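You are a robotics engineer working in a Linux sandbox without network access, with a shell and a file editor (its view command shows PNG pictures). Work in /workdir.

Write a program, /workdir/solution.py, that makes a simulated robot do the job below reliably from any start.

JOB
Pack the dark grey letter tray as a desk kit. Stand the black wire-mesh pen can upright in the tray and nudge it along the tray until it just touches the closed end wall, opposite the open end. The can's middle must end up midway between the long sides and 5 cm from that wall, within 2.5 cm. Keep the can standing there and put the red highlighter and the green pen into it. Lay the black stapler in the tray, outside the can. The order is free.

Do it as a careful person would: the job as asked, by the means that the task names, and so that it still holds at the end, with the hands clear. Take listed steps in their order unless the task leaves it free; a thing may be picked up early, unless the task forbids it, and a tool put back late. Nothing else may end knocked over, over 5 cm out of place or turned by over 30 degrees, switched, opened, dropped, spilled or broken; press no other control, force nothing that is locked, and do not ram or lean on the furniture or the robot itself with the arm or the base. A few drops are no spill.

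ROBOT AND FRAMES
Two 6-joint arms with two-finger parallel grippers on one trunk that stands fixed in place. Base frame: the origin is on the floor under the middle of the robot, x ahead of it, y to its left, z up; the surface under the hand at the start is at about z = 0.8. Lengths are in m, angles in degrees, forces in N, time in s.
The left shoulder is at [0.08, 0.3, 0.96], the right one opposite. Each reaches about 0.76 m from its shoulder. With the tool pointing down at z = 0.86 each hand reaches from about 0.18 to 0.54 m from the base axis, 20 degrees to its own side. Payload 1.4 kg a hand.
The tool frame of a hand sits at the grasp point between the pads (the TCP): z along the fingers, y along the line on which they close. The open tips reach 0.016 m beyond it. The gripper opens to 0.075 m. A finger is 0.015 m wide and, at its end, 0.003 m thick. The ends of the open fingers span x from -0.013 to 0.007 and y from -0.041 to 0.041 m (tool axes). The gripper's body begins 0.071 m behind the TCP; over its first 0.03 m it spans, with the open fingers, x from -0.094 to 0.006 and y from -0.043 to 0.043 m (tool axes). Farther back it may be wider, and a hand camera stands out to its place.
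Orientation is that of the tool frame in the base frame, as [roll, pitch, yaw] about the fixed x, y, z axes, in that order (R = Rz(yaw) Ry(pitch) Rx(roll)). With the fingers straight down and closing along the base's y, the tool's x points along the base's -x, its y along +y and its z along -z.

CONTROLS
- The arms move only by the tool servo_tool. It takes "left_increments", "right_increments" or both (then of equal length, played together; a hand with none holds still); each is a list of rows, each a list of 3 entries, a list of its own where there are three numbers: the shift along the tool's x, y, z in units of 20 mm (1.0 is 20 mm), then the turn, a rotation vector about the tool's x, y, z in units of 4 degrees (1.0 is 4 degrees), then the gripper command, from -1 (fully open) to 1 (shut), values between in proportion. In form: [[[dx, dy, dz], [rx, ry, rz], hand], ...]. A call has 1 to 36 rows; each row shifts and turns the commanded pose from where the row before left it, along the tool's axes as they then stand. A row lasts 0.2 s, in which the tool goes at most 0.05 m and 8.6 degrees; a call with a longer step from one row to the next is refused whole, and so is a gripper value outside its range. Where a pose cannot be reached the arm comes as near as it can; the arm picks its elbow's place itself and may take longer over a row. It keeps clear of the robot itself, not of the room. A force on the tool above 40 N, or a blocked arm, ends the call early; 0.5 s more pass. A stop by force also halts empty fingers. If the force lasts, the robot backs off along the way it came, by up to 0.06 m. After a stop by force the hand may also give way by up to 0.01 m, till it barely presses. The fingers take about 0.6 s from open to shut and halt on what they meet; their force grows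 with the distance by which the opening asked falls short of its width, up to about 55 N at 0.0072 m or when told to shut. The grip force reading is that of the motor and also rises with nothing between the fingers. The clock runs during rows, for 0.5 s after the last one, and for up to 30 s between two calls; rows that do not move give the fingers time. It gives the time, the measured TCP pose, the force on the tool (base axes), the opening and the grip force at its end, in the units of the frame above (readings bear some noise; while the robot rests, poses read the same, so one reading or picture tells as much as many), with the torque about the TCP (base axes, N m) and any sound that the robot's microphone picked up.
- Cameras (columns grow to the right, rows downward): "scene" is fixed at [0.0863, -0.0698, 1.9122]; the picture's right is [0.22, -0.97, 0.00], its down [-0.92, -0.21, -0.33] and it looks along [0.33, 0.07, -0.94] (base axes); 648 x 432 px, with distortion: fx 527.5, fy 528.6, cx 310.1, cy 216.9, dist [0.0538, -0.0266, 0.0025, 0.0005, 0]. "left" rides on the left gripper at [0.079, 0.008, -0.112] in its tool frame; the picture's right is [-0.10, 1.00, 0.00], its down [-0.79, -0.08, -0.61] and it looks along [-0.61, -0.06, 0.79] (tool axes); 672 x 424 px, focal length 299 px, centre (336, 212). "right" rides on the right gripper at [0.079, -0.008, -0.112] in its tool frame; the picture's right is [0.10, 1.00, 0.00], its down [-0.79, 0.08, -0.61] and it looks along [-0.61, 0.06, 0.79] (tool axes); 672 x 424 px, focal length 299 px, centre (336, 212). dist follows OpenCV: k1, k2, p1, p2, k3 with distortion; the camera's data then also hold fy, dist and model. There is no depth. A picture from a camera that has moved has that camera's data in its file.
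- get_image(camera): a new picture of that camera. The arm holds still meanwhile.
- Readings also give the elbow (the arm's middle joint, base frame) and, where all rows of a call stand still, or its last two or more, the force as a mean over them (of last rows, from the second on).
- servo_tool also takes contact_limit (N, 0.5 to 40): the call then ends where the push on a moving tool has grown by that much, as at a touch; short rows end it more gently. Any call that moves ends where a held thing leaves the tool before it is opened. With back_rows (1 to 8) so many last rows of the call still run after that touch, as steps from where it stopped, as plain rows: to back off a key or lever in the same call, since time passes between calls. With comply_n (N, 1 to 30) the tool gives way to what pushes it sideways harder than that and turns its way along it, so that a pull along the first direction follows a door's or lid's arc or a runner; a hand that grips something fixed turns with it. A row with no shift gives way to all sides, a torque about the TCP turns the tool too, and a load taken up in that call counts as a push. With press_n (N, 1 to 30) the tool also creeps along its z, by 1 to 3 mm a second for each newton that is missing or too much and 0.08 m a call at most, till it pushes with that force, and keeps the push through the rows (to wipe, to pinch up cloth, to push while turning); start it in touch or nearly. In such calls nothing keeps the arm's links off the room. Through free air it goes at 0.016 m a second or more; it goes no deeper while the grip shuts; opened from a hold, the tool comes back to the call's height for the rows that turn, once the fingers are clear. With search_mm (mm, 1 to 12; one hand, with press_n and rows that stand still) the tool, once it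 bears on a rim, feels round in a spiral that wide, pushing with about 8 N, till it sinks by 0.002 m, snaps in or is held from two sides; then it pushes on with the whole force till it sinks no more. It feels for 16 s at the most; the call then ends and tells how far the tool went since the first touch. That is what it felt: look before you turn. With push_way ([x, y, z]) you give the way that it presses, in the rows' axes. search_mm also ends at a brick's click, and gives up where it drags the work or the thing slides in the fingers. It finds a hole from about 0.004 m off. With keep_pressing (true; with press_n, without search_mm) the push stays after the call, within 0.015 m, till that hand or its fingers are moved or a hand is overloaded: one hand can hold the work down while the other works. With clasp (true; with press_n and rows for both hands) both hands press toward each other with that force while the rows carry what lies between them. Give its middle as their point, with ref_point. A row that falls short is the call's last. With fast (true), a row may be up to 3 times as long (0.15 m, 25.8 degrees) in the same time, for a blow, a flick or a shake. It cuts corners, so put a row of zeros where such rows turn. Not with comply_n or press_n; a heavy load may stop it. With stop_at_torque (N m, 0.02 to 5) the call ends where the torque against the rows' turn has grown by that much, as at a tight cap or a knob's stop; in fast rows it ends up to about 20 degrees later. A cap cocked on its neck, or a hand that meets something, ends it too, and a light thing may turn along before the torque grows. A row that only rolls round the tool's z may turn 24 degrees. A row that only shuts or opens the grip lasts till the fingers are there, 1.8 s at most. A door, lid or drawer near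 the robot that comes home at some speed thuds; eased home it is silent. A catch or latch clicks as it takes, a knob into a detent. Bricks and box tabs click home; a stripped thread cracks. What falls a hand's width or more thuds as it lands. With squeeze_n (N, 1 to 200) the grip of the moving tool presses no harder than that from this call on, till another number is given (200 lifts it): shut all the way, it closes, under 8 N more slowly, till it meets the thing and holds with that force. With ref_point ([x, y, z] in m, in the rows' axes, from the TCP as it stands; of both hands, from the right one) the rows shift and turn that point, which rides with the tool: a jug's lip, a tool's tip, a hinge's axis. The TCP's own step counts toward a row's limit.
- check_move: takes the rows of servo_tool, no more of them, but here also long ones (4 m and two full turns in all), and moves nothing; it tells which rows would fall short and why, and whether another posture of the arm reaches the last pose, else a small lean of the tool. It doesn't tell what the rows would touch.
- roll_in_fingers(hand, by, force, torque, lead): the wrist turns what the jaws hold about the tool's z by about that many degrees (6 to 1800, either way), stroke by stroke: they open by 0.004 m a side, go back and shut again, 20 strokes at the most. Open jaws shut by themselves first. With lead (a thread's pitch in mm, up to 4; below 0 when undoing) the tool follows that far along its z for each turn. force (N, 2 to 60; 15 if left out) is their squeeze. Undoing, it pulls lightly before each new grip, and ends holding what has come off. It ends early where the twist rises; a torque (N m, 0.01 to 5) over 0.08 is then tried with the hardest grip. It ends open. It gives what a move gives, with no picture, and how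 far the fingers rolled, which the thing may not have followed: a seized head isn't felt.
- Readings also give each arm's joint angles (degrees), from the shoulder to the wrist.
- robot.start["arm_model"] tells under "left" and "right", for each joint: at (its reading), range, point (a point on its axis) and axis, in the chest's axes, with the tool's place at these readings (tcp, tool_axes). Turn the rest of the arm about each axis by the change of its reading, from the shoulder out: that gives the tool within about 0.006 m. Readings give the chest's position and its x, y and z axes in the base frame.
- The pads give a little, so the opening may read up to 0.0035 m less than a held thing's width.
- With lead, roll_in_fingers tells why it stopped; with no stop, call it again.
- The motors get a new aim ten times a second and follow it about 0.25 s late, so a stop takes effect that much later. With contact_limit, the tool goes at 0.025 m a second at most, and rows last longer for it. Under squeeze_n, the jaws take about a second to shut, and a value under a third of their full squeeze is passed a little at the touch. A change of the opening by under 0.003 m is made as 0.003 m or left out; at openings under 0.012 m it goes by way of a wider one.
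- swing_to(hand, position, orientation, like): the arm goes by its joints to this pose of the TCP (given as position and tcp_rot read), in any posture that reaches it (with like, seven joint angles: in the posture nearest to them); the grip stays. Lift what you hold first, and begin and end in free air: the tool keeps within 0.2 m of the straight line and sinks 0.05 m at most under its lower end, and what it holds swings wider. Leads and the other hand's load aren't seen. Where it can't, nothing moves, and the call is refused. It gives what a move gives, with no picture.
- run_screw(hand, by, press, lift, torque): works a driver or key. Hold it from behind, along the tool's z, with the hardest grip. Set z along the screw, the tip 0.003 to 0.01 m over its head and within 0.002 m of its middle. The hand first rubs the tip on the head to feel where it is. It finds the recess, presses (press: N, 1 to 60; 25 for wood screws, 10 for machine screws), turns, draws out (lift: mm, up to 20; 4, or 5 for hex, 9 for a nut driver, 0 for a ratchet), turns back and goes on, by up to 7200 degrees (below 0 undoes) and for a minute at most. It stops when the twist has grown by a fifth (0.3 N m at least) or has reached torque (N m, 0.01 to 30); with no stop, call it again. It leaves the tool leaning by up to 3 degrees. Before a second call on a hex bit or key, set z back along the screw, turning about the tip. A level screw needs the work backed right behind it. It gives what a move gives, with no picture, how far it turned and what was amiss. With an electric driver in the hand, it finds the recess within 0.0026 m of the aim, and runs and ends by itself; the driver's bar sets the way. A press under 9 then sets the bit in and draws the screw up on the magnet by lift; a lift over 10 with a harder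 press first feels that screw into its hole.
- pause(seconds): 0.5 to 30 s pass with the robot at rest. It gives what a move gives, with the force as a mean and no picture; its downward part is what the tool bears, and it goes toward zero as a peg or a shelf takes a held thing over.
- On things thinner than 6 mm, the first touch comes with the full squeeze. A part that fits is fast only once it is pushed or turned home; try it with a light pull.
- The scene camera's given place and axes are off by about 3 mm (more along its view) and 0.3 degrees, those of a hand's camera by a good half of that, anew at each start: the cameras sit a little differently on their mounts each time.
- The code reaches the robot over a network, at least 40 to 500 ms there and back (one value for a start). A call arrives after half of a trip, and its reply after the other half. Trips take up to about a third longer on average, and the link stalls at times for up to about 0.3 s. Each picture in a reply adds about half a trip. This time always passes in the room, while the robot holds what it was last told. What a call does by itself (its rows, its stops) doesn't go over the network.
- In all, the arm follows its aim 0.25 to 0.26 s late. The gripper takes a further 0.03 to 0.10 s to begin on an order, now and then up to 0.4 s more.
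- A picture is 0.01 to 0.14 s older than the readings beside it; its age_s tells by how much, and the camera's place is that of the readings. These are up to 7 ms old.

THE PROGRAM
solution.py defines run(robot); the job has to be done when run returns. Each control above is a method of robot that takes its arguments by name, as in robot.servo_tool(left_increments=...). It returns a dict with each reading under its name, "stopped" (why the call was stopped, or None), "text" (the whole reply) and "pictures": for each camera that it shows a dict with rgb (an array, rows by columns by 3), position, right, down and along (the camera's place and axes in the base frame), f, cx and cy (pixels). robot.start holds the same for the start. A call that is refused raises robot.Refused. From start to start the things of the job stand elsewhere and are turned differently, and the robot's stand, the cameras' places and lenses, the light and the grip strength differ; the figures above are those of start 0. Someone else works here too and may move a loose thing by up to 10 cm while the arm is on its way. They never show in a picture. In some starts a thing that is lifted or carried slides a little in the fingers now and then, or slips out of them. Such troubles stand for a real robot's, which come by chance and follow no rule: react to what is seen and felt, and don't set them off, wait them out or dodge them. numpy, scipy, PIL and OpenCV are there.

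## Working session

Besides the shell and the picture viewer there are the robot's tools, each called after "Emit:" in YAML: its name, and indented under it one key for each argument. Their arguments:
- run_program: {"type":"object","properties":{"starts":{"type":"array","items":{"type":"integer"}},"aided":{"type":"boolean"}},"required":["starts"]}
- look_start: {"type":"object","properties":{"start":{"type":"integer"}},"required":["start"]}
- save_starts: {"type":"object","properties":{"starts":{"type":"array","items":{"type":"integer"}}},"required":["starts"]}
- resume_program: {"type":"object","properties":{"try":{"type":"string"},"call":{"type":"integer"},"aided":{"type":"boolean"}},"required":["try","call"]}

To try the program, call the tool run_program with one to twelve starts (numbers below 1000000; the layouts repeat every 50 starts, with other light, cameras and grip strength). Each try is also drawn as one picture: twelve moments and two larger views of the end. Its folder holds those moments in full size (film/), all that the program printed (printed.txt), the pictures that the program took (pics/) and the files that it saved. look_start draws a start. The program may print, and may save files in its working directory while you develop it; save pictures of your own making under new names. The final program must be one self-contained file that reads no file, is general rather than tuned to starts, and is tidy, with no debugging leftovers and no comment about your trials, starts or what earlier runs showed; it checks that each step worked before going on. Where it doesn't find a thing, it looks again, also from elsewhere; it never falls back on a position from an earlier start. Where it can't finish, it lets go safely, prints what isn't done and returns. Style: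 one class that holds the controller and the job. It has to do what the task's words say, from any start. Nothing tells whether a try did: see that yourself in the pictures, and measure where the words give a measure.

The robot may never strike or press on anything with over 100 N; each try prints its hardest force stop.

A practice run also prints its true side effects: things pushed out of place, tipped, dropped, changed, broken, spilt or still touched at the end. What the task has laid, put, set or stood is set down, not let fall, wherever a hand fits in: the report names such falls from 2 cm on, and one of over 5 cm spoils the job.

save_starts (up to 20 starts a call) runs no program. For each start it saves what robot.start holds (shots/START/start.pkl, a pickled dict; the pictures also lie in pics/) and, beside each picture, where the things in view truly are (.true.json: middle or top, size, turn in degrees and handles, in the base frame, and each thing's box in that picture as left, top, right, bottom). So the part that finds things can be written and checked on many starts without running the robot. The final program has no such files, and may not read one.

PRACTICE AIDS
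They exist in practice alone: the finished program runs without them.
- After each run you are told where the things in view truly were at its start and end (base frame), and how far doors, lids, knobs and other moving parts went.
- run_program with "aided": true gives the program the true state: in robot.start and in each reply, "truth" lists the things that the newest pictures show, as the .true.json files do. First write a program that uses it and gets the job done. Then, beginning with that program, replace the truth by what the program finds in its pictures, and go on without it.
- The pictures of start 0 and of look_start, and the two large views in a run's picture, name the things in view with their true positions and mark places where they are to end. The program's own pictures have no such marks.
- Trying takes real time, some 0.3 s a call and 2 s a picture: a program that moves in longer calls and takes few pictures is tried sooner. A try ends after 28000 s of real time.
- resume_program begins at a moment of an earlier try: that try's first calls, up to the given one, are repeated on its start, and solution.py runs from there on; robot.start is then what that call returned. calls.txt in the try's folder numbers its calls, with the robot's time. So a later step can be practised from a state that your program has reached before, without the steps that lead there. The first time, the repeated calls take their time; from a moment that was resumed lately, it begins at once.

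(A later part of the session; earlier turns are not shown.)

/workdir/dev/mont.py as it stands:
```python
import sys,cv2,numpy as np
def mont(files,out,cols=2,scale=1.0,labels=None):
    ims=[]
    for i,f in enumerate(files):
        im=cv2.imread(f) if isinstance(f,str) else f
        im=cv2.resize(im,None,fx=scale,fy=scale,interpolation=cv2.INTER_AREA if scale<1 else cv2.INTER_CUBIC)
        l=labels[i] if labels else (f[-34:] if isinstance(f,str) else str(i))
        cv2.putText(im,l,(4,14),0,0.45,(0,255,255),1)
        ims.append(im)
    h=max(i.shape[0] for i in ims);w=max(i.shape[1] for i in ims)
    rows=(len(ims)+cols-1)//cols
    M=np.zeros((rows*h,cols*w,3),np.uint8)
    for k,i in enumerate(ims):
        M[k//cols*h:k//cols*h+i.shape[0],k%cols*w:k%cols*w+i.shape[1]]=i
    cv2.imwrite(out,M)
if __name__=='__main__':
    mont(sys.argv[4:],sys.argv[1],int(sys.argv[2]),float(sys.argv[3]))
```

View /workdir/v/a.png

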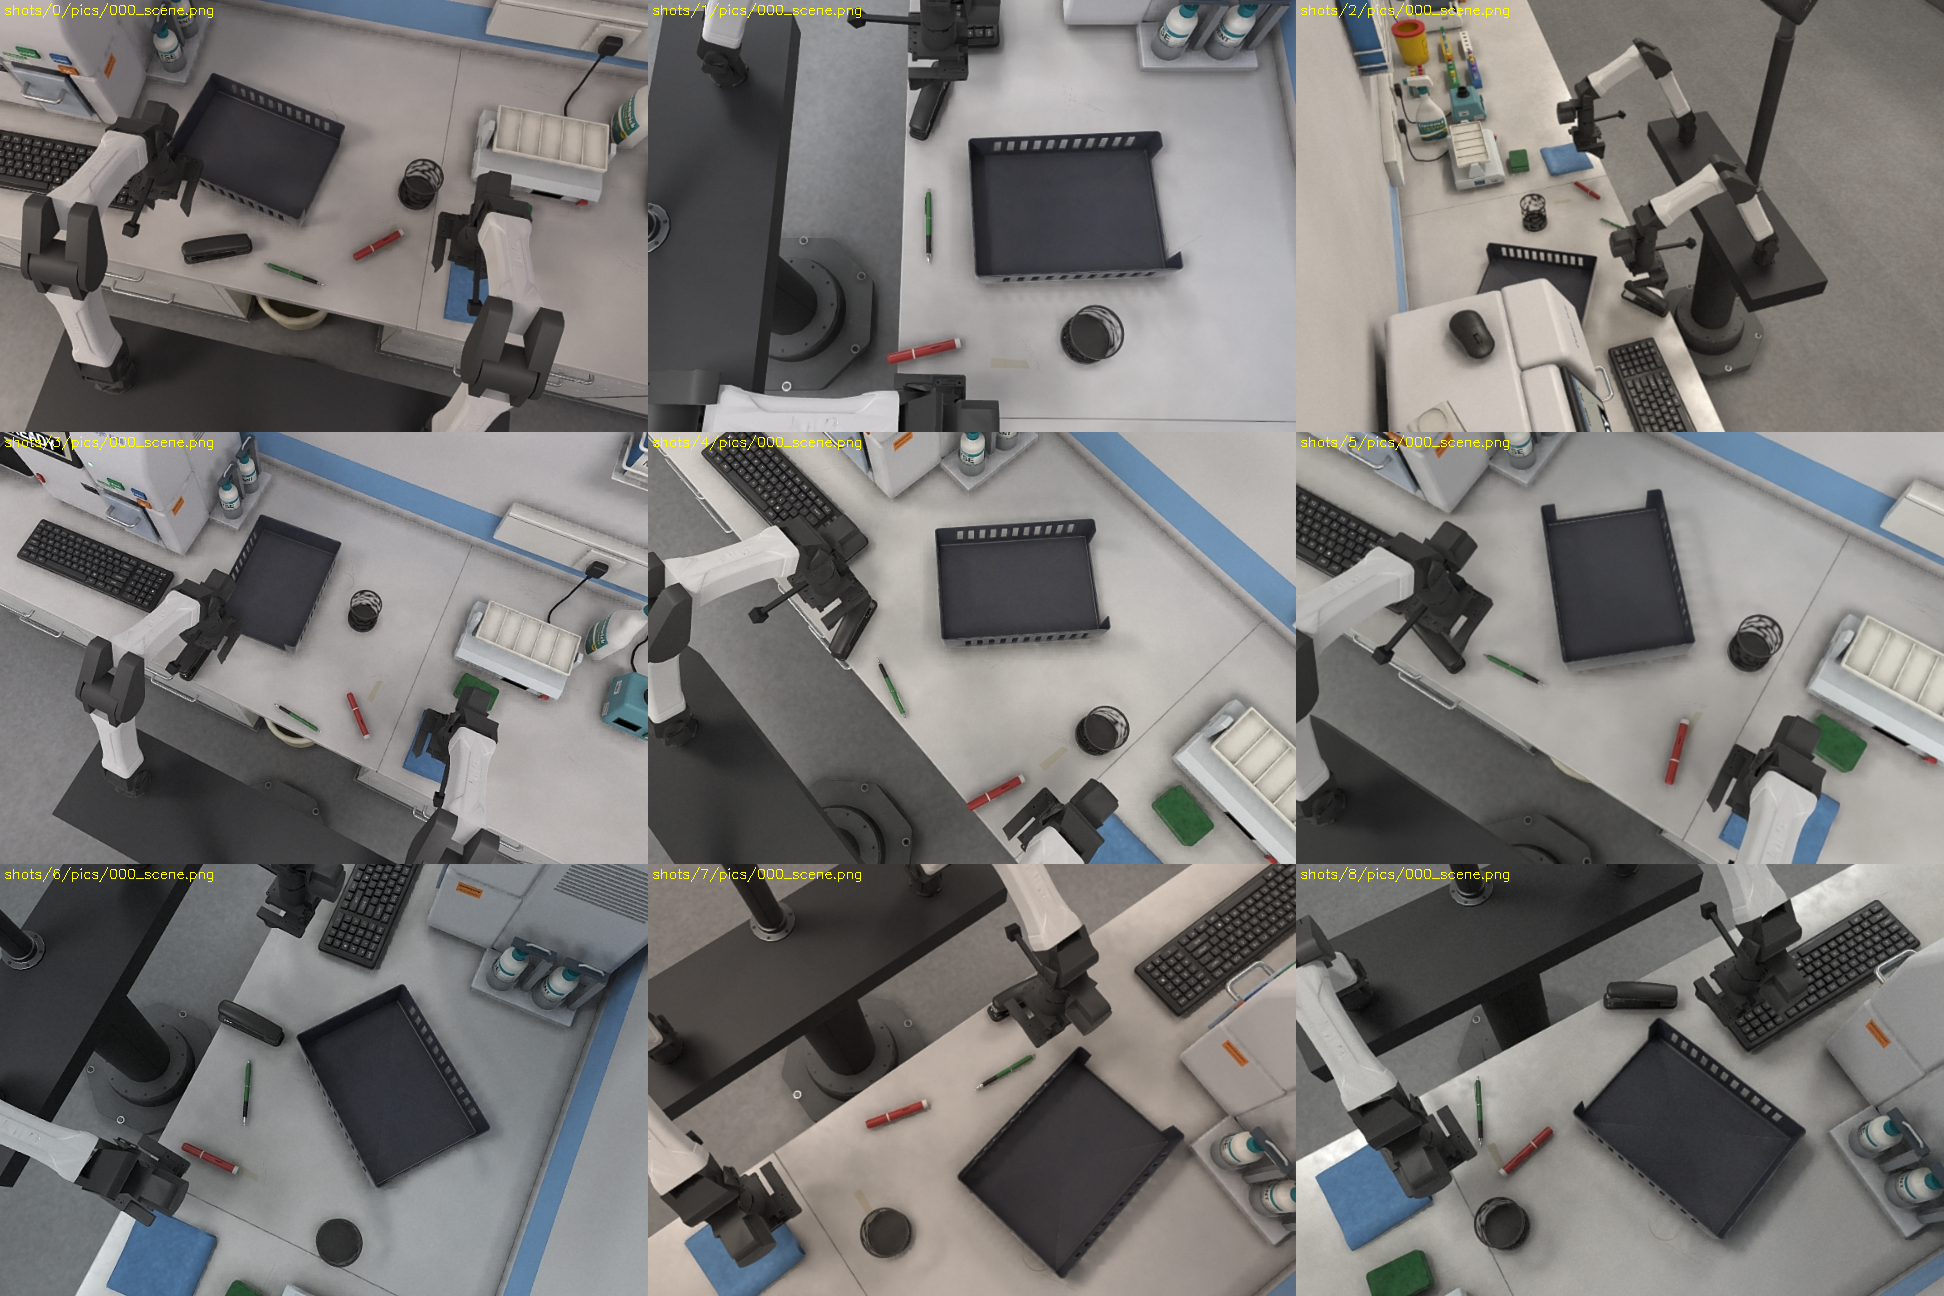

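View /workdir/v/b.png

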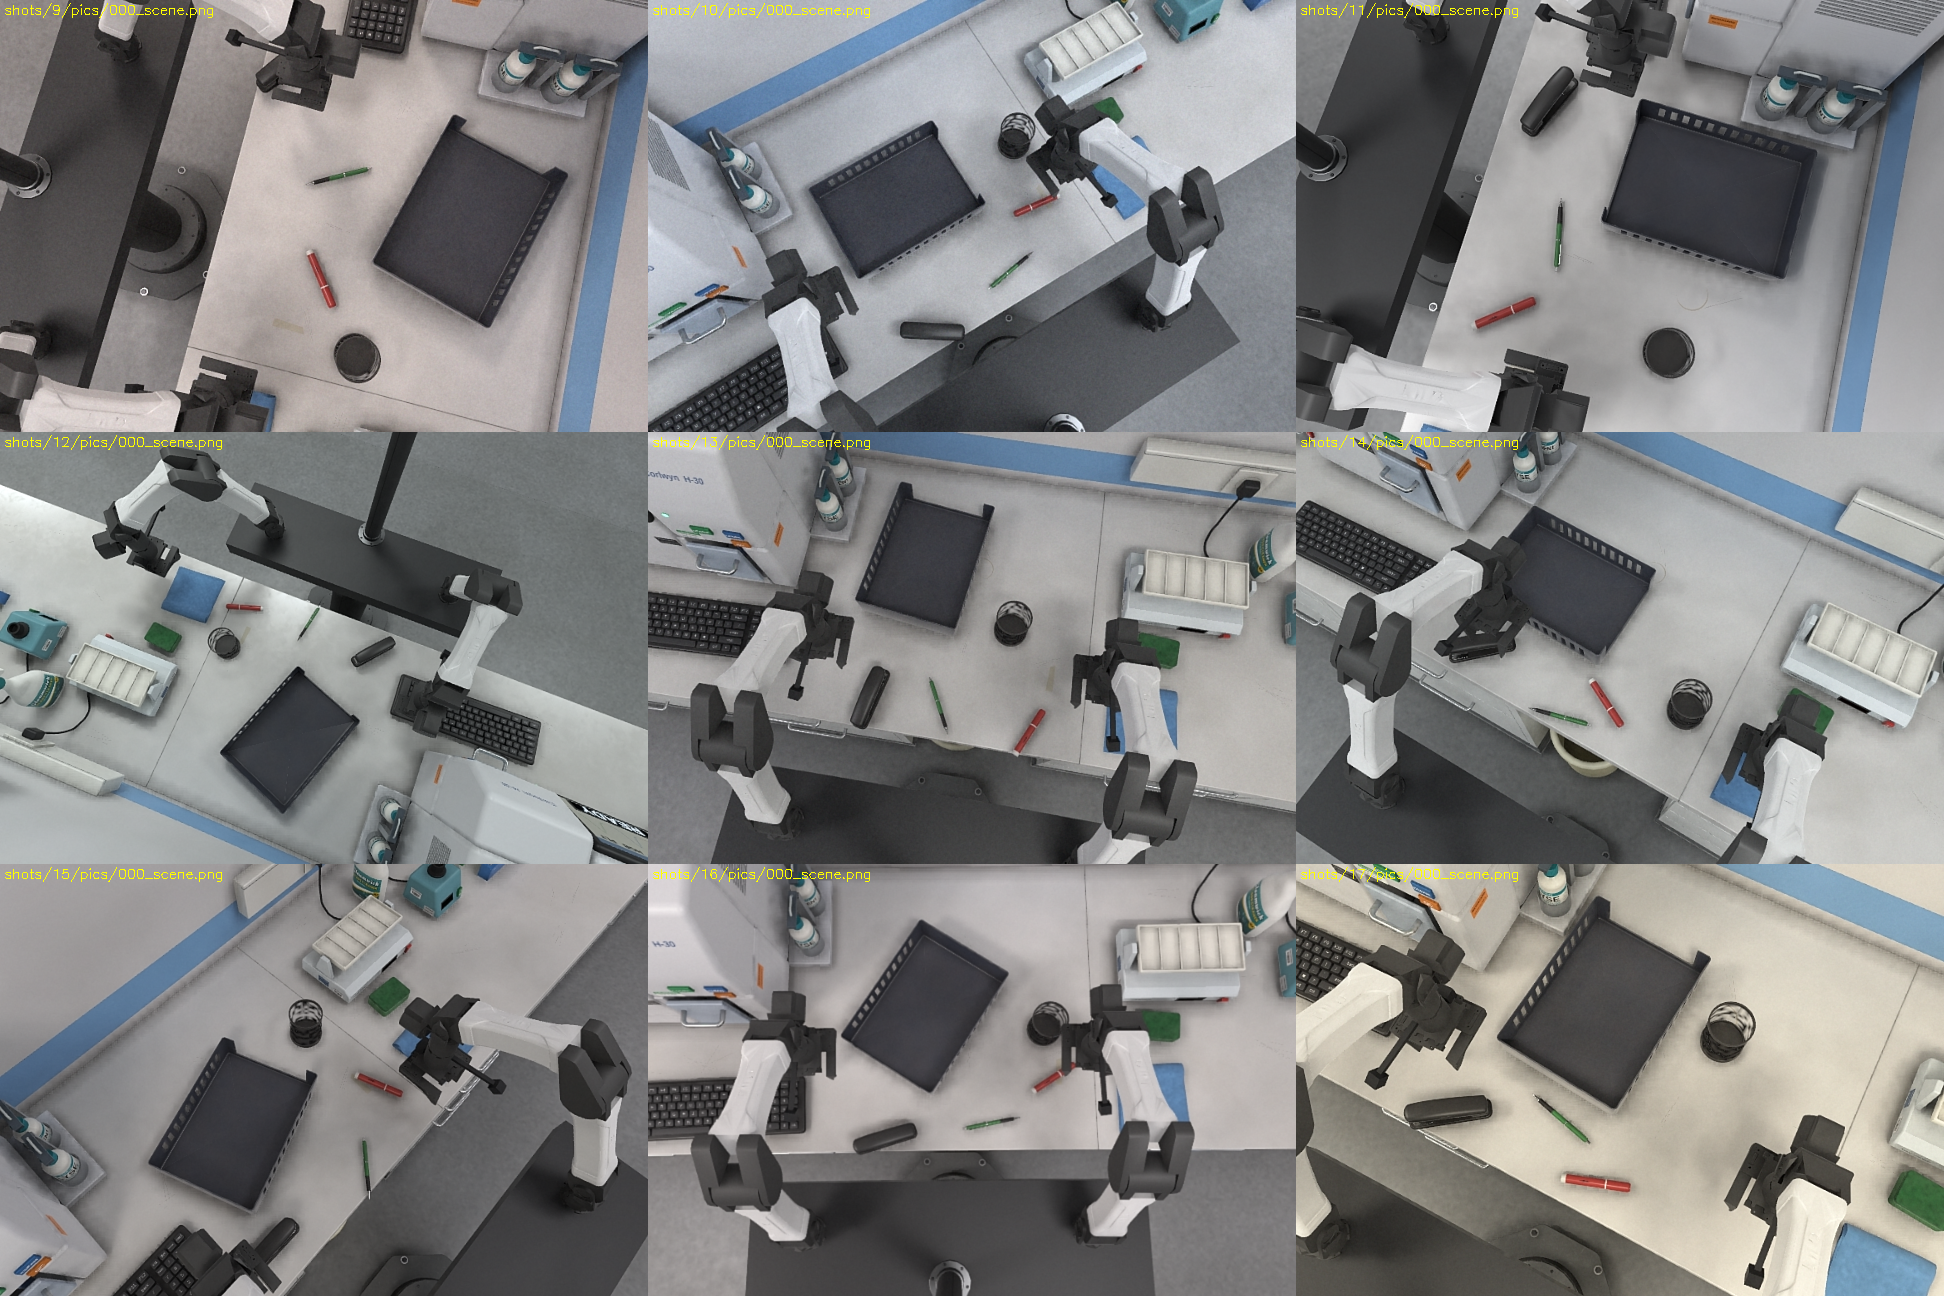

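```bash
cd /workdir && cat > dev/tab.py <<'E'
import json,pickle,numpy as np,glob
def truth(i):
    T={}
    for c in ('scene','left','right'):
        for t in json.load(open(f'/workdir/shots/{i}/pics/000_{c}.true.json'))['things']:
            T.setdefault(t['name'],t)
    return T
def start(i): return pickle.load(open(f'/workdir/shots/{i}/start.pkl','rb'))
if __name__=='__main__':
  names=set()
  for i in range(40):
    T=truth(i); names|=set(T)
    s=start(i)
    o=f'{i:2d} '
    for n in ('top letter tray','pen pot','highlighter','pen','stapler','keyboard','tube rocker'):
        if n in T: t=T[n]; o+=f"{n[:4]} {t['centre'][0]:.3f},{t['centre'][1]:+.3f},{t['yaw']:+4.0f} | "
        else: o+=n[:4]+' ------------------ | '
    p=s['pictures']['scene']
    print(o,np.round(p['position'],2),p['f'],p['rgb'].shape[:2])
  print(names)
  for n in ('top letter tray','pen pot','highlighter','pen','stapler'):
    print(n,set((tuple(truth(i)[n]['size']),tuple(truth(i)[n]['foot_top_z'])) for i in range(40) if n in truth(i)))
E
python3 dev/tab.py
python3 dev/mont.py v/a.png 3 1 $(for i in 18 19 20 21 22 23 24 25 26 27 28 29; do echo shots/$i/pics/000_scene.png; done)
python3 dev/mont.py v/b.png 3 1 $(for i in 30 31 32 33 34 35 36 37 38 39; do echo shots/$i/pics/000_scene.png; done)
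```

```text
 0 top  0.591,+0.176, -12 | pen  0.582,-0.201, -36 | high 0.441,-0.140,+132 | pen 0.335,+0.024, -98 | stap 0.351,+0.199, -66 | keyb 0.455,+0.614, -88 | tube 0.720,-0.450, -90 |  [ 0.09 -0.07  1.91] 527.5 (432, 648)
 1 top  0.672,+0.047, +93 | pen  0.693,-0.175,+151 | high 0.424,-0.196,-167 | pen 0.426,+0.024, -89 | stap 0.427,+0.265,-109 | keyb 0.486,+0.610, -88 | tube ------------------ |  [ 0.48 -0.3   1.83] 594.7 (432, 648)
 2 top  0.744,+0.197, +63 | pen  0.679,-0.093,+102 | high 0.475,-0.190,+120 | pen 0.425,+0.004,+132 | stap 0.441,+0.319,+131 | keyb 0.519,+0.660, -88 | tube ------------------ |  [0.85 1.27 2.22] 594.7 (432, 648)
 3 top  0.670,+0.249, -86 | pen  0.690,-0.003, -89 | high 0.435,-0.102, +46 | pen 0.364,+0.038, +84 | stap 0.398,+0.347,  -4 | keyb ------------------ | tube 0.770,-0.400, -90 |  [ 0.18 -0.09  1.95] 449.1 (432, 648)
 4 top  0.757,+0.094, +52 | pen  0.660,-0.238,+161 | high 0.434,-0.188,+166 | pen 0.416,+0.110, +75 | stap 0.438,+0.259,-158 | keyb 0.514,+0.610, -88 | tube ------------------ |  [ 0.34 -0.18  1.96] 576.2 (432, 648)
 5 top  0.685,+0.108,+131 | pen  0.702,-0.190, -21 | high 0.458,-0.166,-165 | pen 0.429,+0.179, -86 | stap 0.396,+0.341,-106 | keyb 0.463,+0.660, -88 | tube 0.770,-0.450, -90 |  [ 0.25 -0.15  1.88] 576.2 (432, 648)
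 6 top  0.759,+0.060, +52 | pen  0.789,-0.258,+173 | high 0.494,-0.221,-180 | pen 0.498,-0.069, -68 | stap 0.443,+0.065,  -1 | keyb 0.555,+0.510, -88 | tube ------------------ |  [ 0.73 -0.25  1.91] 547.0 (432, 648)
 7 top  0.670,+0.186,-170 | pen  0.584,-0.156,-152 | high 0.410,-0.021,-106 | pen 0.464,+0.200, -95 | stap 0.362,+0.320, +84 | keyb ------------------ | tube 0.770,-0.450, -90 |  [ 0.67 -0.06  1.93] 594.7 (432, 648)
 8 top  0.596,+0.113, -71 | pen  0.585,-0.255, +53 | high 0.483,-0.162,+103 | pen 0.368,-0.204, -24 | stap 0.325,+0.183, +60 | keyb 0.455,+0.521, -88 | tube 0.720,-0.500, -90 |  [ 0.75 -0.15  1.89] 594.7 (432, 648)
 9 top  ------------------ | pen  0.656,-0.186,+136 | high 0.557,-0.058, -53 | pen 0.543,+0.156,-152 | stap 0.384,+0.358,-131 | keyb 0.540,+0.660, -88 | tube 0.770,-0.450, -90 |  [ 0.55 -0.09  1.93] 553.8 (432, 648)
10 top  0.581,+0.053,  +1 | pen  0.573,-0.273, -28 | high 0.407,-0.236, +84 | pen 0.301,-0.096, -81 | stap 0.275,+0.136,-123 | keyb 0.358,+0.560, -88 | tube ------------------ |  [0.25 0.08 1.9 ] 459.0 (432, 648)
11 top  0.651,+0.132, -93 | pen  0.649,-0.173,+178 | high 0.347,-0.183, +38 | pen 0.404,-0.015,+102 | stap 0.314,+0.231,-112 | keyb 0.405,+0.602, -88 | tube 0.670,-0.550, -90 |  [ 0.54 -0.19  1.91] 594.7 (432, 648)
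12 top  ------------------ | pen  0.471,-0.299,  +9 | high 0.329,-0.301, -72 | pen 0.300,-0.086, -10 | stap 0.315,+0.143,+140 | keyb 0.405,+0.474, -88 | tube 0.670,-0.550, -90 |  [0.61 0.04 1.98] 372.2 (432, 648)
13 top  0.711,+0.128, +82 | pen  0.569,-0.103,-164 | high 0.330,-0.178, -25 | pen 0.356,+0.039,-152 | stap 0.349,+0.198,+168 | keyb 0.455,+0.641, -88 | tube 0.720,-0.500, -90 |  [ 0.18 -0.04  1.93] 480.3 (432, 648)
14 top  0.626,+0.247,  -2 | pen  0.502,-0.129, -34 | high 0.432,+0.028,-118 | pen 0.358,+0.100,+104 | stap 0.403,+0.333, -48 | keyb 0.460,+0.710, -88 | tube 0.770,-0.400, -90 |  [ 0.14 -0.14  1.92] 534.1 (432, 648)
15 top  0.699,+0.063, +19 | pen  0.759,-0.226,-170 | high 0.530,-0.240,-163 | pen 0.421,-0.063,+136 | stap 0.457,+0.205, +89 | keyb 0.555,+0.515, -88 | tube ------------------ |  [0.31 0.24 1.89] 489.3 (432, 648)
16 top  0.565,+0.052,-123 | pen  0.519,-0.231,  -1 | high 0.399,-0.249, -57 | pen 0.292,-0.101, -79 | stap 0.259,+0.150, -73 | keyb 0.334,+0.560, -88 | tube ------------------ |  [ 0.23 -0.03  1.93] 475.3 (432, 648)
17 top  0.633,+0.094, +85 | pen  0.679,-0.128,+133 | high 0.337,-0.040, -71 | pen 0.411,+0.069, +77 | stap 0.326,+0.252, -54 | keyb 0.455,+0.654, -88 | tube ------------------ |  [ 0.25 -0.11  1.87] 594.7 (432, 648)
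18 top  0.640,+0.105, -85 | pen  0.727,-0.173, +56 | high 0.481,-0.239, -66 | pen 0.422,-0.013, -77 | stap 0.396,+0.210, +90 | keyb 0.481,+0.610, -88 | tube ------------------ |  [0.61 0.11 1.9 ] 549.9 (432, 648)
19 top  0.528,+0.078,  -2 | pen  0.656,-0.209,-140 | high 0.516,-0.190, -68 | pen 0.296,+0.026, -34 | stap 0.294,+0.164, -64 | keyb 0.405,+0.602, -88 | tube ------------------ |  [0.09 0.01 1.84] 398.4 (432, 648)
20 top  0.555,+0.255,-179 | pen  0.571,-0.049, +40 | high 0.447,-0.129,-117 | pen 0.364,+0.048, -59 | stap 0.369,+0.268, -76 | keyb ------------------ | tube 0.720,-0.500, -90 |  [ 0.05 -0.07  2.27] 594.7 (432, 648)
21 top  0.695,+0.083, +36 | pen  0.606,-0.206, +52 | high 0.383,-0.162,-156 | pen 0.394,+0.038, -63 | stap 0.375,+0.205,-101 | keyb 0.505,+0.582, -88 | tube 0.770,-0.450, -90 |  [0.2  0.17 1.91] 505.1 (432, 648)
22 top  0.686,+0.178,-177 | pen  0.705,-0.070, -54 | high 0.475,-0.101, +36 | pen 0.376,+0.057, +88 | stap 0.408,+0.264, -90 | keyb ------------------ | tube 0.770,-0.400, -90 |  [ 0.17 -0.05  1.93] 498.2 (432, 648)
23 top  0.595,+0.141, -55 | pen  0.492,-0.201, -54 | high 0.252,-0.195,+101 | pen 0.259,+0.102, -73 | stap 0.331,+0.269, -87 | keyb 0.405,+0.586, -88 | tube 0.670,-0.450, -90 |  [0.12 0.11 1.97] 501.5 (432, 648)
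24 top  0.551,+0.067, +75 | pen  0.579,-0.167, +61 | high 0.419,-0.241,+160 | pen 0.297,+0.018,-121 | stap 0.277,+0.183,+114 | keyb 0.405,+0.598, -88 | tube 0.670,-0.550, -90 |  [0.3  0.19 1.9 ] 526.7 (432, 648)
25 top  0.664,+0.301,  +6 | pen  0.643,+0.021, +82 | high 0.486,+0.044, -78 | pen 0.412,+0.224, -99 | stap 0.470,+0.414, +90 | keyb ------------------ | tube ------------------ |  [0.82 0.16 1.94] 519.5 (432, 648)
26 top  ------------------ | pen  0.457,-0.396, -39 | high 0.352,-0.253,+153 | pen 0.285,-0.097, +15 | stap 0.333,+0.102,+110 | keyb 0.405,+0.514, -88 | tube ------------------ |  [ 0.18 -0.23  1.97] 553.0 (432, 648)
27 top  0.630,+0.356,+180 | pen  0.690,+0.108,+160 | high 0.552,+0.073, +44 | pen 0.464,+0.360, -89 | stap 0.352,+0.366, -85 | keyb ------------------ | tube 0.770,-0.400, -90 |  [0.61 0.55 2.26] 592.4 (432, 648)
28 top  0.518,-0.020, +82 | pen  0.552,-0.238, +83 | high 0.361,-0.281,-114 | pen 0.302,-0.059, -87 | stap 0.255,+0.160, +90 | keyb 0.340,+0.560, -88 | tube ------------------ |  [ 0.04 -0.08  1.8 ] 500.8 (432, 648)
29 top  0.657,+0.093,+108 | pen  0.538,-0.161, -90 | high 0.349,-0.187,  +7 | pen 0.266,-0.072,-104 | stap 0.324,+0.185,-137 | keyb 0.405,+0.605, -88 | tube 0.670,-0.450, -90 |  [ 0.34 -0.05  1.99] 425.7 (432, 648)
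30 top  0.649,+0.082,+103 | pen  0.689,-0.177, +83 | high 0.466,-0.238, -33 | pen 0.399,+0.018, -99 | stap 0.402,+0.210, +90 | keyb 0.487,+0.610, -88 | tube ------------------ |  [0.31 0.23 1.88] 488.9 (432, 648)
31 top  0.635,+0.061,+173 | pen  0.658,-0.215, +53 | high 0.332,-0.220, +85 | pen 0.364,-0.008, -23 | stap 0.336,+0.165, +82 | keyb 0.455,+0.556, -88 | tube ------------------ |  [0.12 0.01 1.86] 462.0 (432, 648)
32 top  0.745,+0.171,+101 | pen  0.642,-0.110,+152 | high 0.386,-0.055, -39 | pen 0.501,+0.113, -99 | stap 0.407,+0.259, -52 | keyb 0.557,+0.710, -88 | tube 0.770,-0.400, -90 |  [ 0.8  -0.04  1.94] 594.7 (432, 648)
33 top  0.630,+0.315,+180 | pen  0.689,+0.066, +81 | high 0.375,+0.030, -74 | pen 0.395,+0.212, +84 | stap 0.390,+0.425,+139 | keyb ------------------ | tube 0.770,-0.400, -90 |  [0.42 0.39 1.95] 510.6 (432, 648)
34 top  0.585,+0.102, +93 | pen  0.620,-0.128,+165 | high 0.369,-0.228, +99 | pen 0.266,-0.044, +75 | stap 0.296,+0.186,-168 | keyb 0.405,+0.589, -88 | tube 0.670,-0.550, -90 |  [ 0.59 -0.3   1.88] 594.7 (432, 648)
35 top  0.632,+0.172,-167 | pen  0.570,-0.164, +13 | high 0.431,-0.130, +34 | pen 0.389,+0.061,+158 | stap 0.395,+0.219, -85 | keyb 0.505,+0.675, -88 | tube ------------------ |  [ 0.46 -0.28  1.92] 594.7 (432, 648)
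36 top  0.665,+0.272, -76 | pen  0.684,-0.145,+100 | high 0.384,-0.090, -50 | pen 0.330,+0.211,  -4 | stap 0.418,+0.375, +99 | keyb ------------------ | tube 0.720,-0.400, -90 |  [0.55 0.19 2.02] 450.8 (432, 648)
37 top  0.580,+0.357,+180 | pen  0.528,+0.094, -20 | high 0.396,-0.030, -81 | pen 0.395,+0.206, -94 | stap 0.364,+0.397,  -9 | keyb ------------------ | tube 0.720,-0.400, -90 |  [ 0.36 -0.22  1.94] 594.7 (432, 648)
38 top  0.625,+0.163,-166 | pen  0.516,-0.185, -93 | high 0.371,-0.119, -47 | pen 0.387,+0.176, +77 | stap 0.414,+0.335, -94 | keyb 0.463,+0.660, -88 | tube 0.770,-0.450, -90 |  [0.24 0.17 1.92] 513.7 (432, 648)
39 top  0.644,+0.326,  -6 | pen  0.544,+0.035,-162 | high 0.368,+0.012, +75 | pen 0.389,+0.224,+134 | stap 0.389,+0.414, +16 | keyb ------------------ | tube 0.770,-0.400, -90 |  [0.33 0.32 1.98] 594.7 (432, 648)
{'folded cleaning cloth', 'deep cabinet top drawer', 'tube rocker', 'tube rocker power switch', 'tip cabinet top drawer', 'top letter tray', 'tube rocker cradle', 'blood counter clean key', 'blood counter lyse feed arm', "counter's diluent bottle", 'highlighter', 'blood counter count key', 'letter tray', 'pen', 'blood counter control key', 'pen pot', 'stapler arm', 'blood counter tube drawer', 'stapler', "counter's lyse bottle", 'sponge', 'keyboard'}
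top letter tray {((0.25, 0.34, 0.07), (0.8, 0.87))}
pen pot {((0.08, 0.08, 0.098), (0.8, 0.898))}
highlighter {((0.122, 0.017, 0.017), (0.8, 0.817))}
pen {((0.142, 0.012, 0.01), (0.8, 0.81))}
stapler {((0.15, 0.038, 0.032), (0.8, 0.832))}
```

View /workdir/v/a.png

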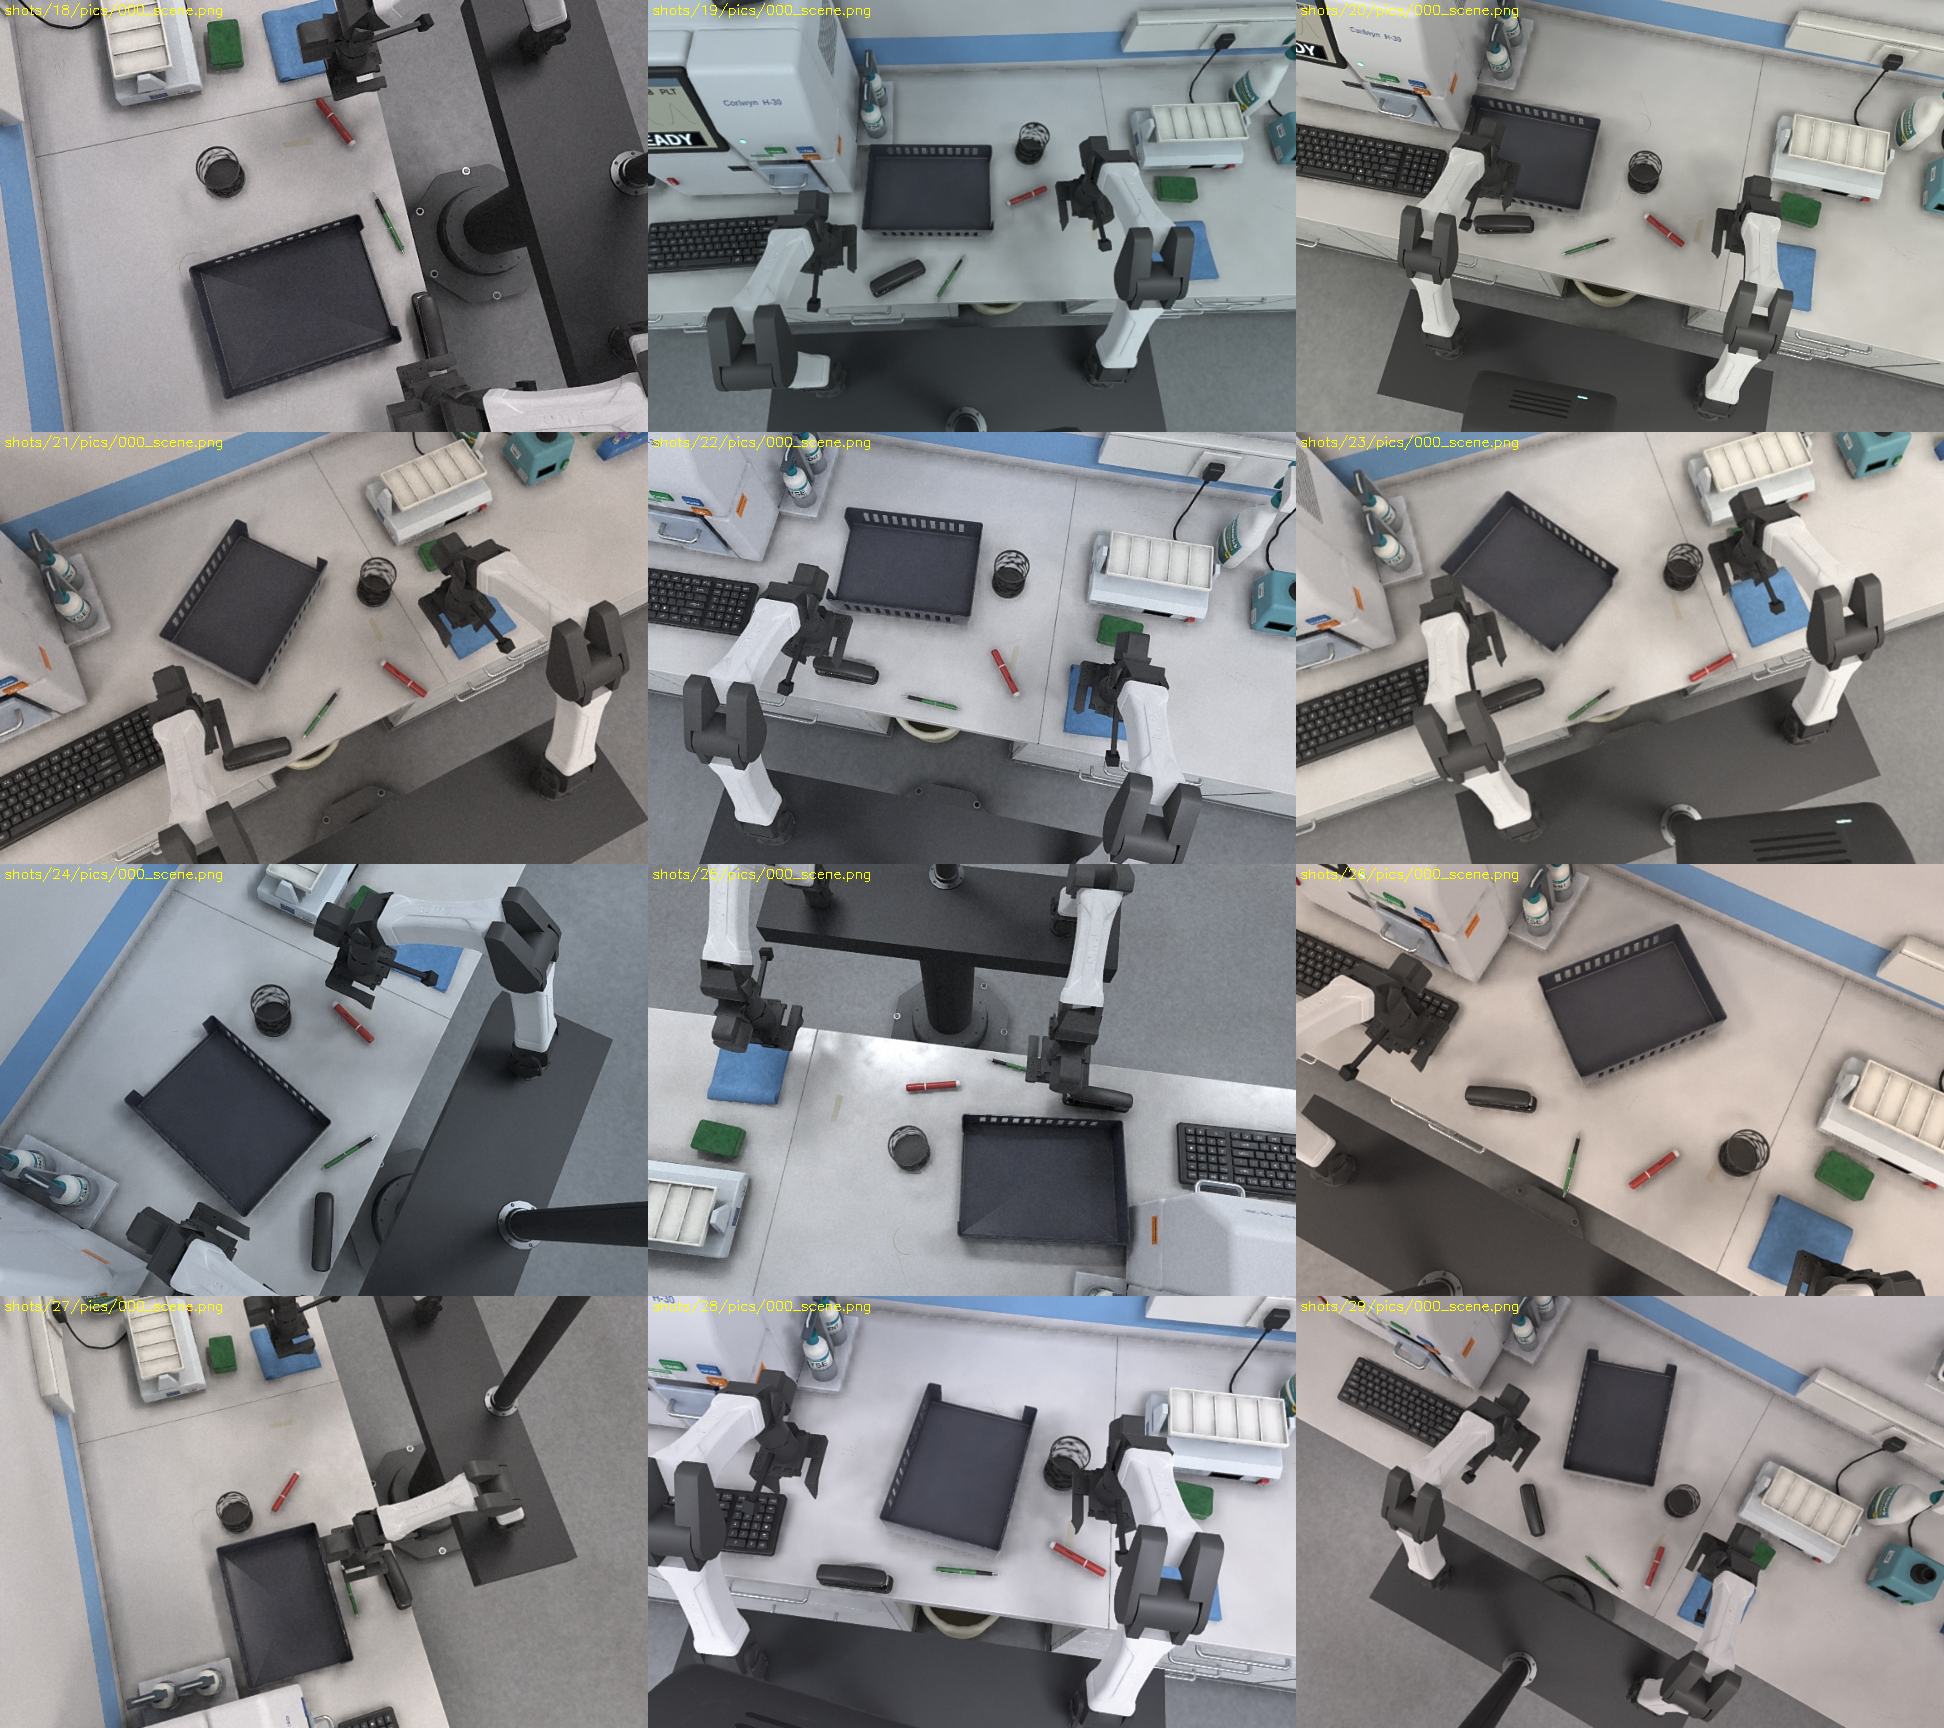

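View /workdir/v/b.png

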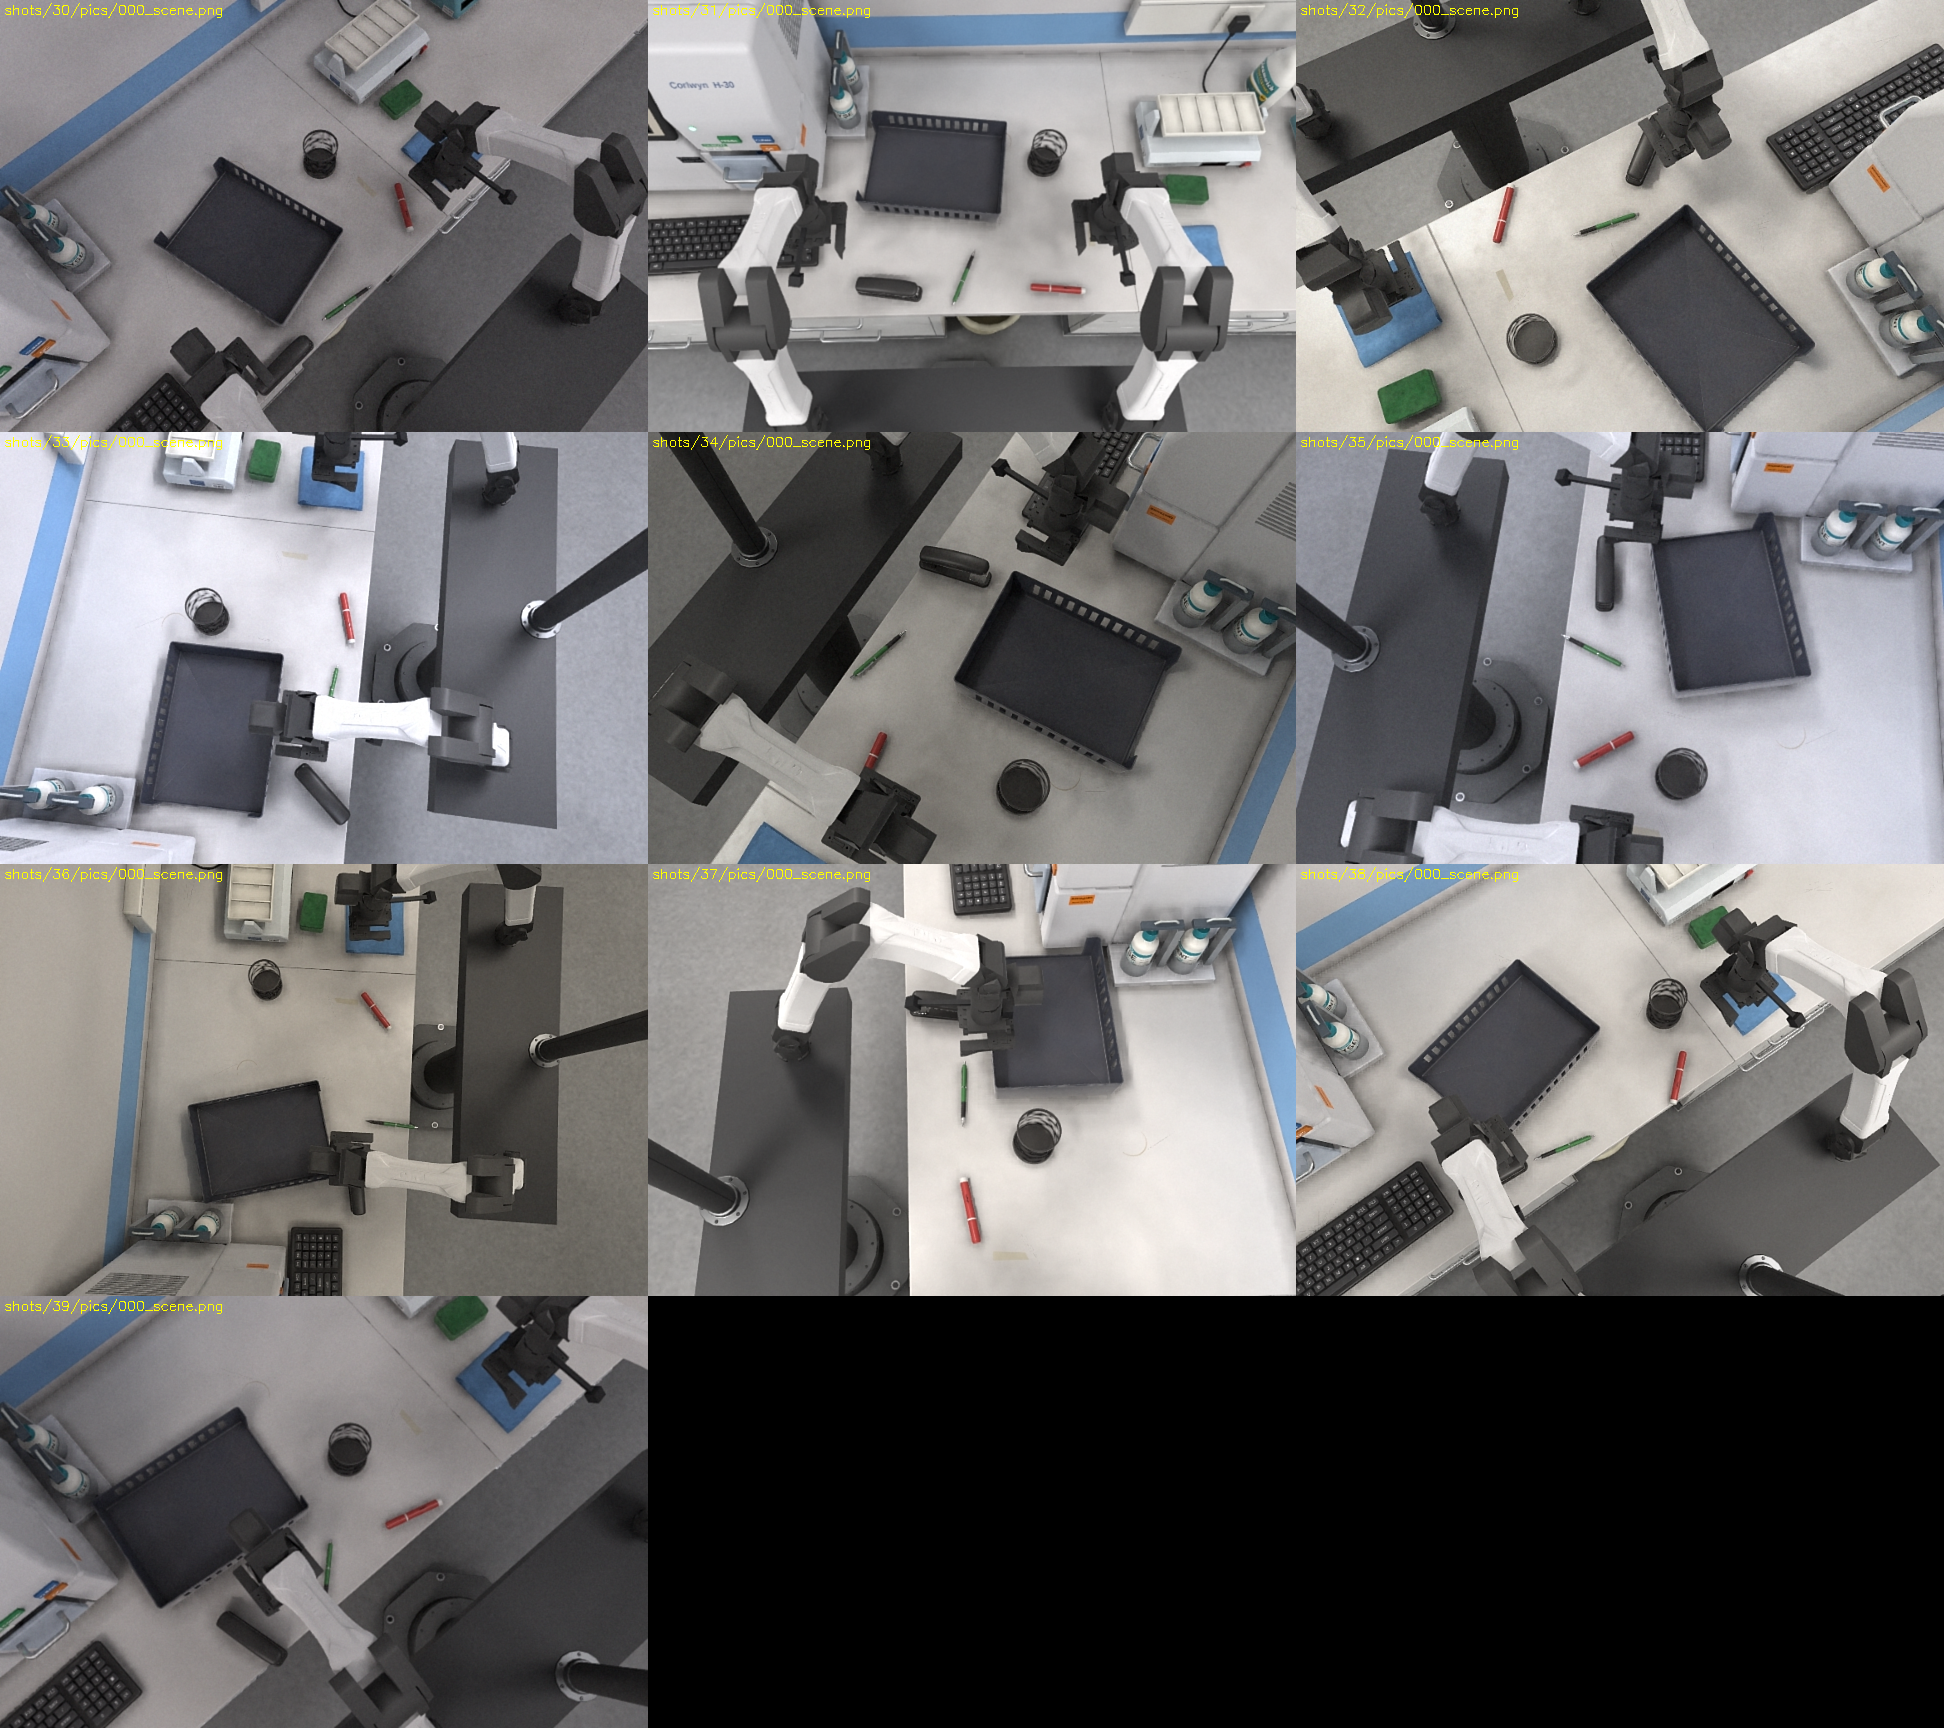

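```bash
cd /workdir && cat > solution.py <<'E'
import numpy as np, time
from scipy.spatial.transform import Rotation as Rot
def pose(r,h):
    return np.array(r[h+'_position']), Rot.from_euler('xyz',r[h+'_tcp_rot'],degrees=True).as_matrix()
def rows(p0,R0,p1,R1,g,step=0.03,astep=6):
    rv=Rot.from_matrix(R0.T@R1).as_rotvec()
    n=max(1,int(np.ceil(max(np.linalg.norm(p1-p0)/step,np.degrees(np.linalg.norm(rv))/astep))))
    out=[];R=R0
    for i in range(n):
        out.append([list(R.T@(p1-p0)/n/0.02),list(np.degrees(rv)/n/4),g])
        R=R@Rot.from_rotvec(rv/n).as_matrix()
    return out
def ori(az,tilt,roll=0):
    R0=np.diag([-1.,1,-1])
    return Rot.from_euler('z',az,degrees=True).as_matrix()@Rot.from_euler('y',-tilt,degrees=True).as_matrix()@R0@Rot.from_euler('z',roll,degrees=True).as_matrix()
def run(robot):
    r=robot.start
    print(r.keys()); print(dir(robot))
    cmd={h:pose(r,h) for h in ('left','right')}
    def go(h,p,R,g=-1,**k):
        p=np.array(p,float)
        t=time.time()
        r=robot.servo_tool(**{h+'_increments':rows(*cmd[h],p,R,g)},**k)
        cmd[h]=(p,R)
        q,S=pose(r,h)
        print(h,'err',np.round(q-p,4),np.round(np.degrees(Rot.from_matrix(S@R.T).as_rotvec()),1),r[h+'_joint angles'],r[h+'_contact_force'],r['time'],r['stopped'],list(r['pictures']),round(time.time()-t,2))
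        return r
    r=go('right',[0.395,-0.298,1.0],ori(0,0))
    print(r['text'])
    r=go('right',[0.395,-0.298,1.0],ori(0,0))
    r=go('right',[0.395,-0.298,1.0],ori(0,0))
    r=go('left',[0.396,0.303,1.0],ori(0,0))
    print(robot.check_move(right_increments=rows(*cmd['right'],np.array([0.9,-0.2,0.95]),ori(0,0),-1,step=0.2))['text'])
    r=go('right',[0.50,-0.22,0.96],ori(11,0))
    r=robot.get_image(camera='right'); print(r['text'])
    r=go('right',[0.50,-0.22,0.90],ori(11,20),1)
    robot.get_image(camera='right');robot.get_image(camera='scene')
    r=go('right',[0.44,-0.14,0.88],ori(24,0),-1)
    robot.get_image(camera='right')
    r=go('right',[0.45,-0.1,1.0],ori(30,0),-1)
    r=go('right',[0.5,0.02,0.96],ori(35,20),-1)
    robot.get_image(camera='right');robot.get_image(camera='scene')
    r=go('right',[0.42,-0.2,1.0],ori(15,0),-1)
    r=go('left',[0.36,0.2,0.92],ori(-20,0))
    robot.get_image(camera='left')
    r=go('left',[0.36,0.05,0.88],ori(-40,0))
    robot.get_image(camera='left')
    r=go('left',[0.45,0.2,1.0],ori(-20,0))
    r=go('left',[0.62,0.22,0.98],ori(-10,40))
    robot.get_image(camera='left')
    r=go('left',[0.55,0.05,1.0],ori(-25,50))
    r=go('right',[0.45,-0.1,1.0],ori(25,20),0)
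    robot.get_image(camera='left');robot.get_image(camera='right');robot.get_image(camera='scene')
    print(r['text'])
E
```

```text
(no output)
```

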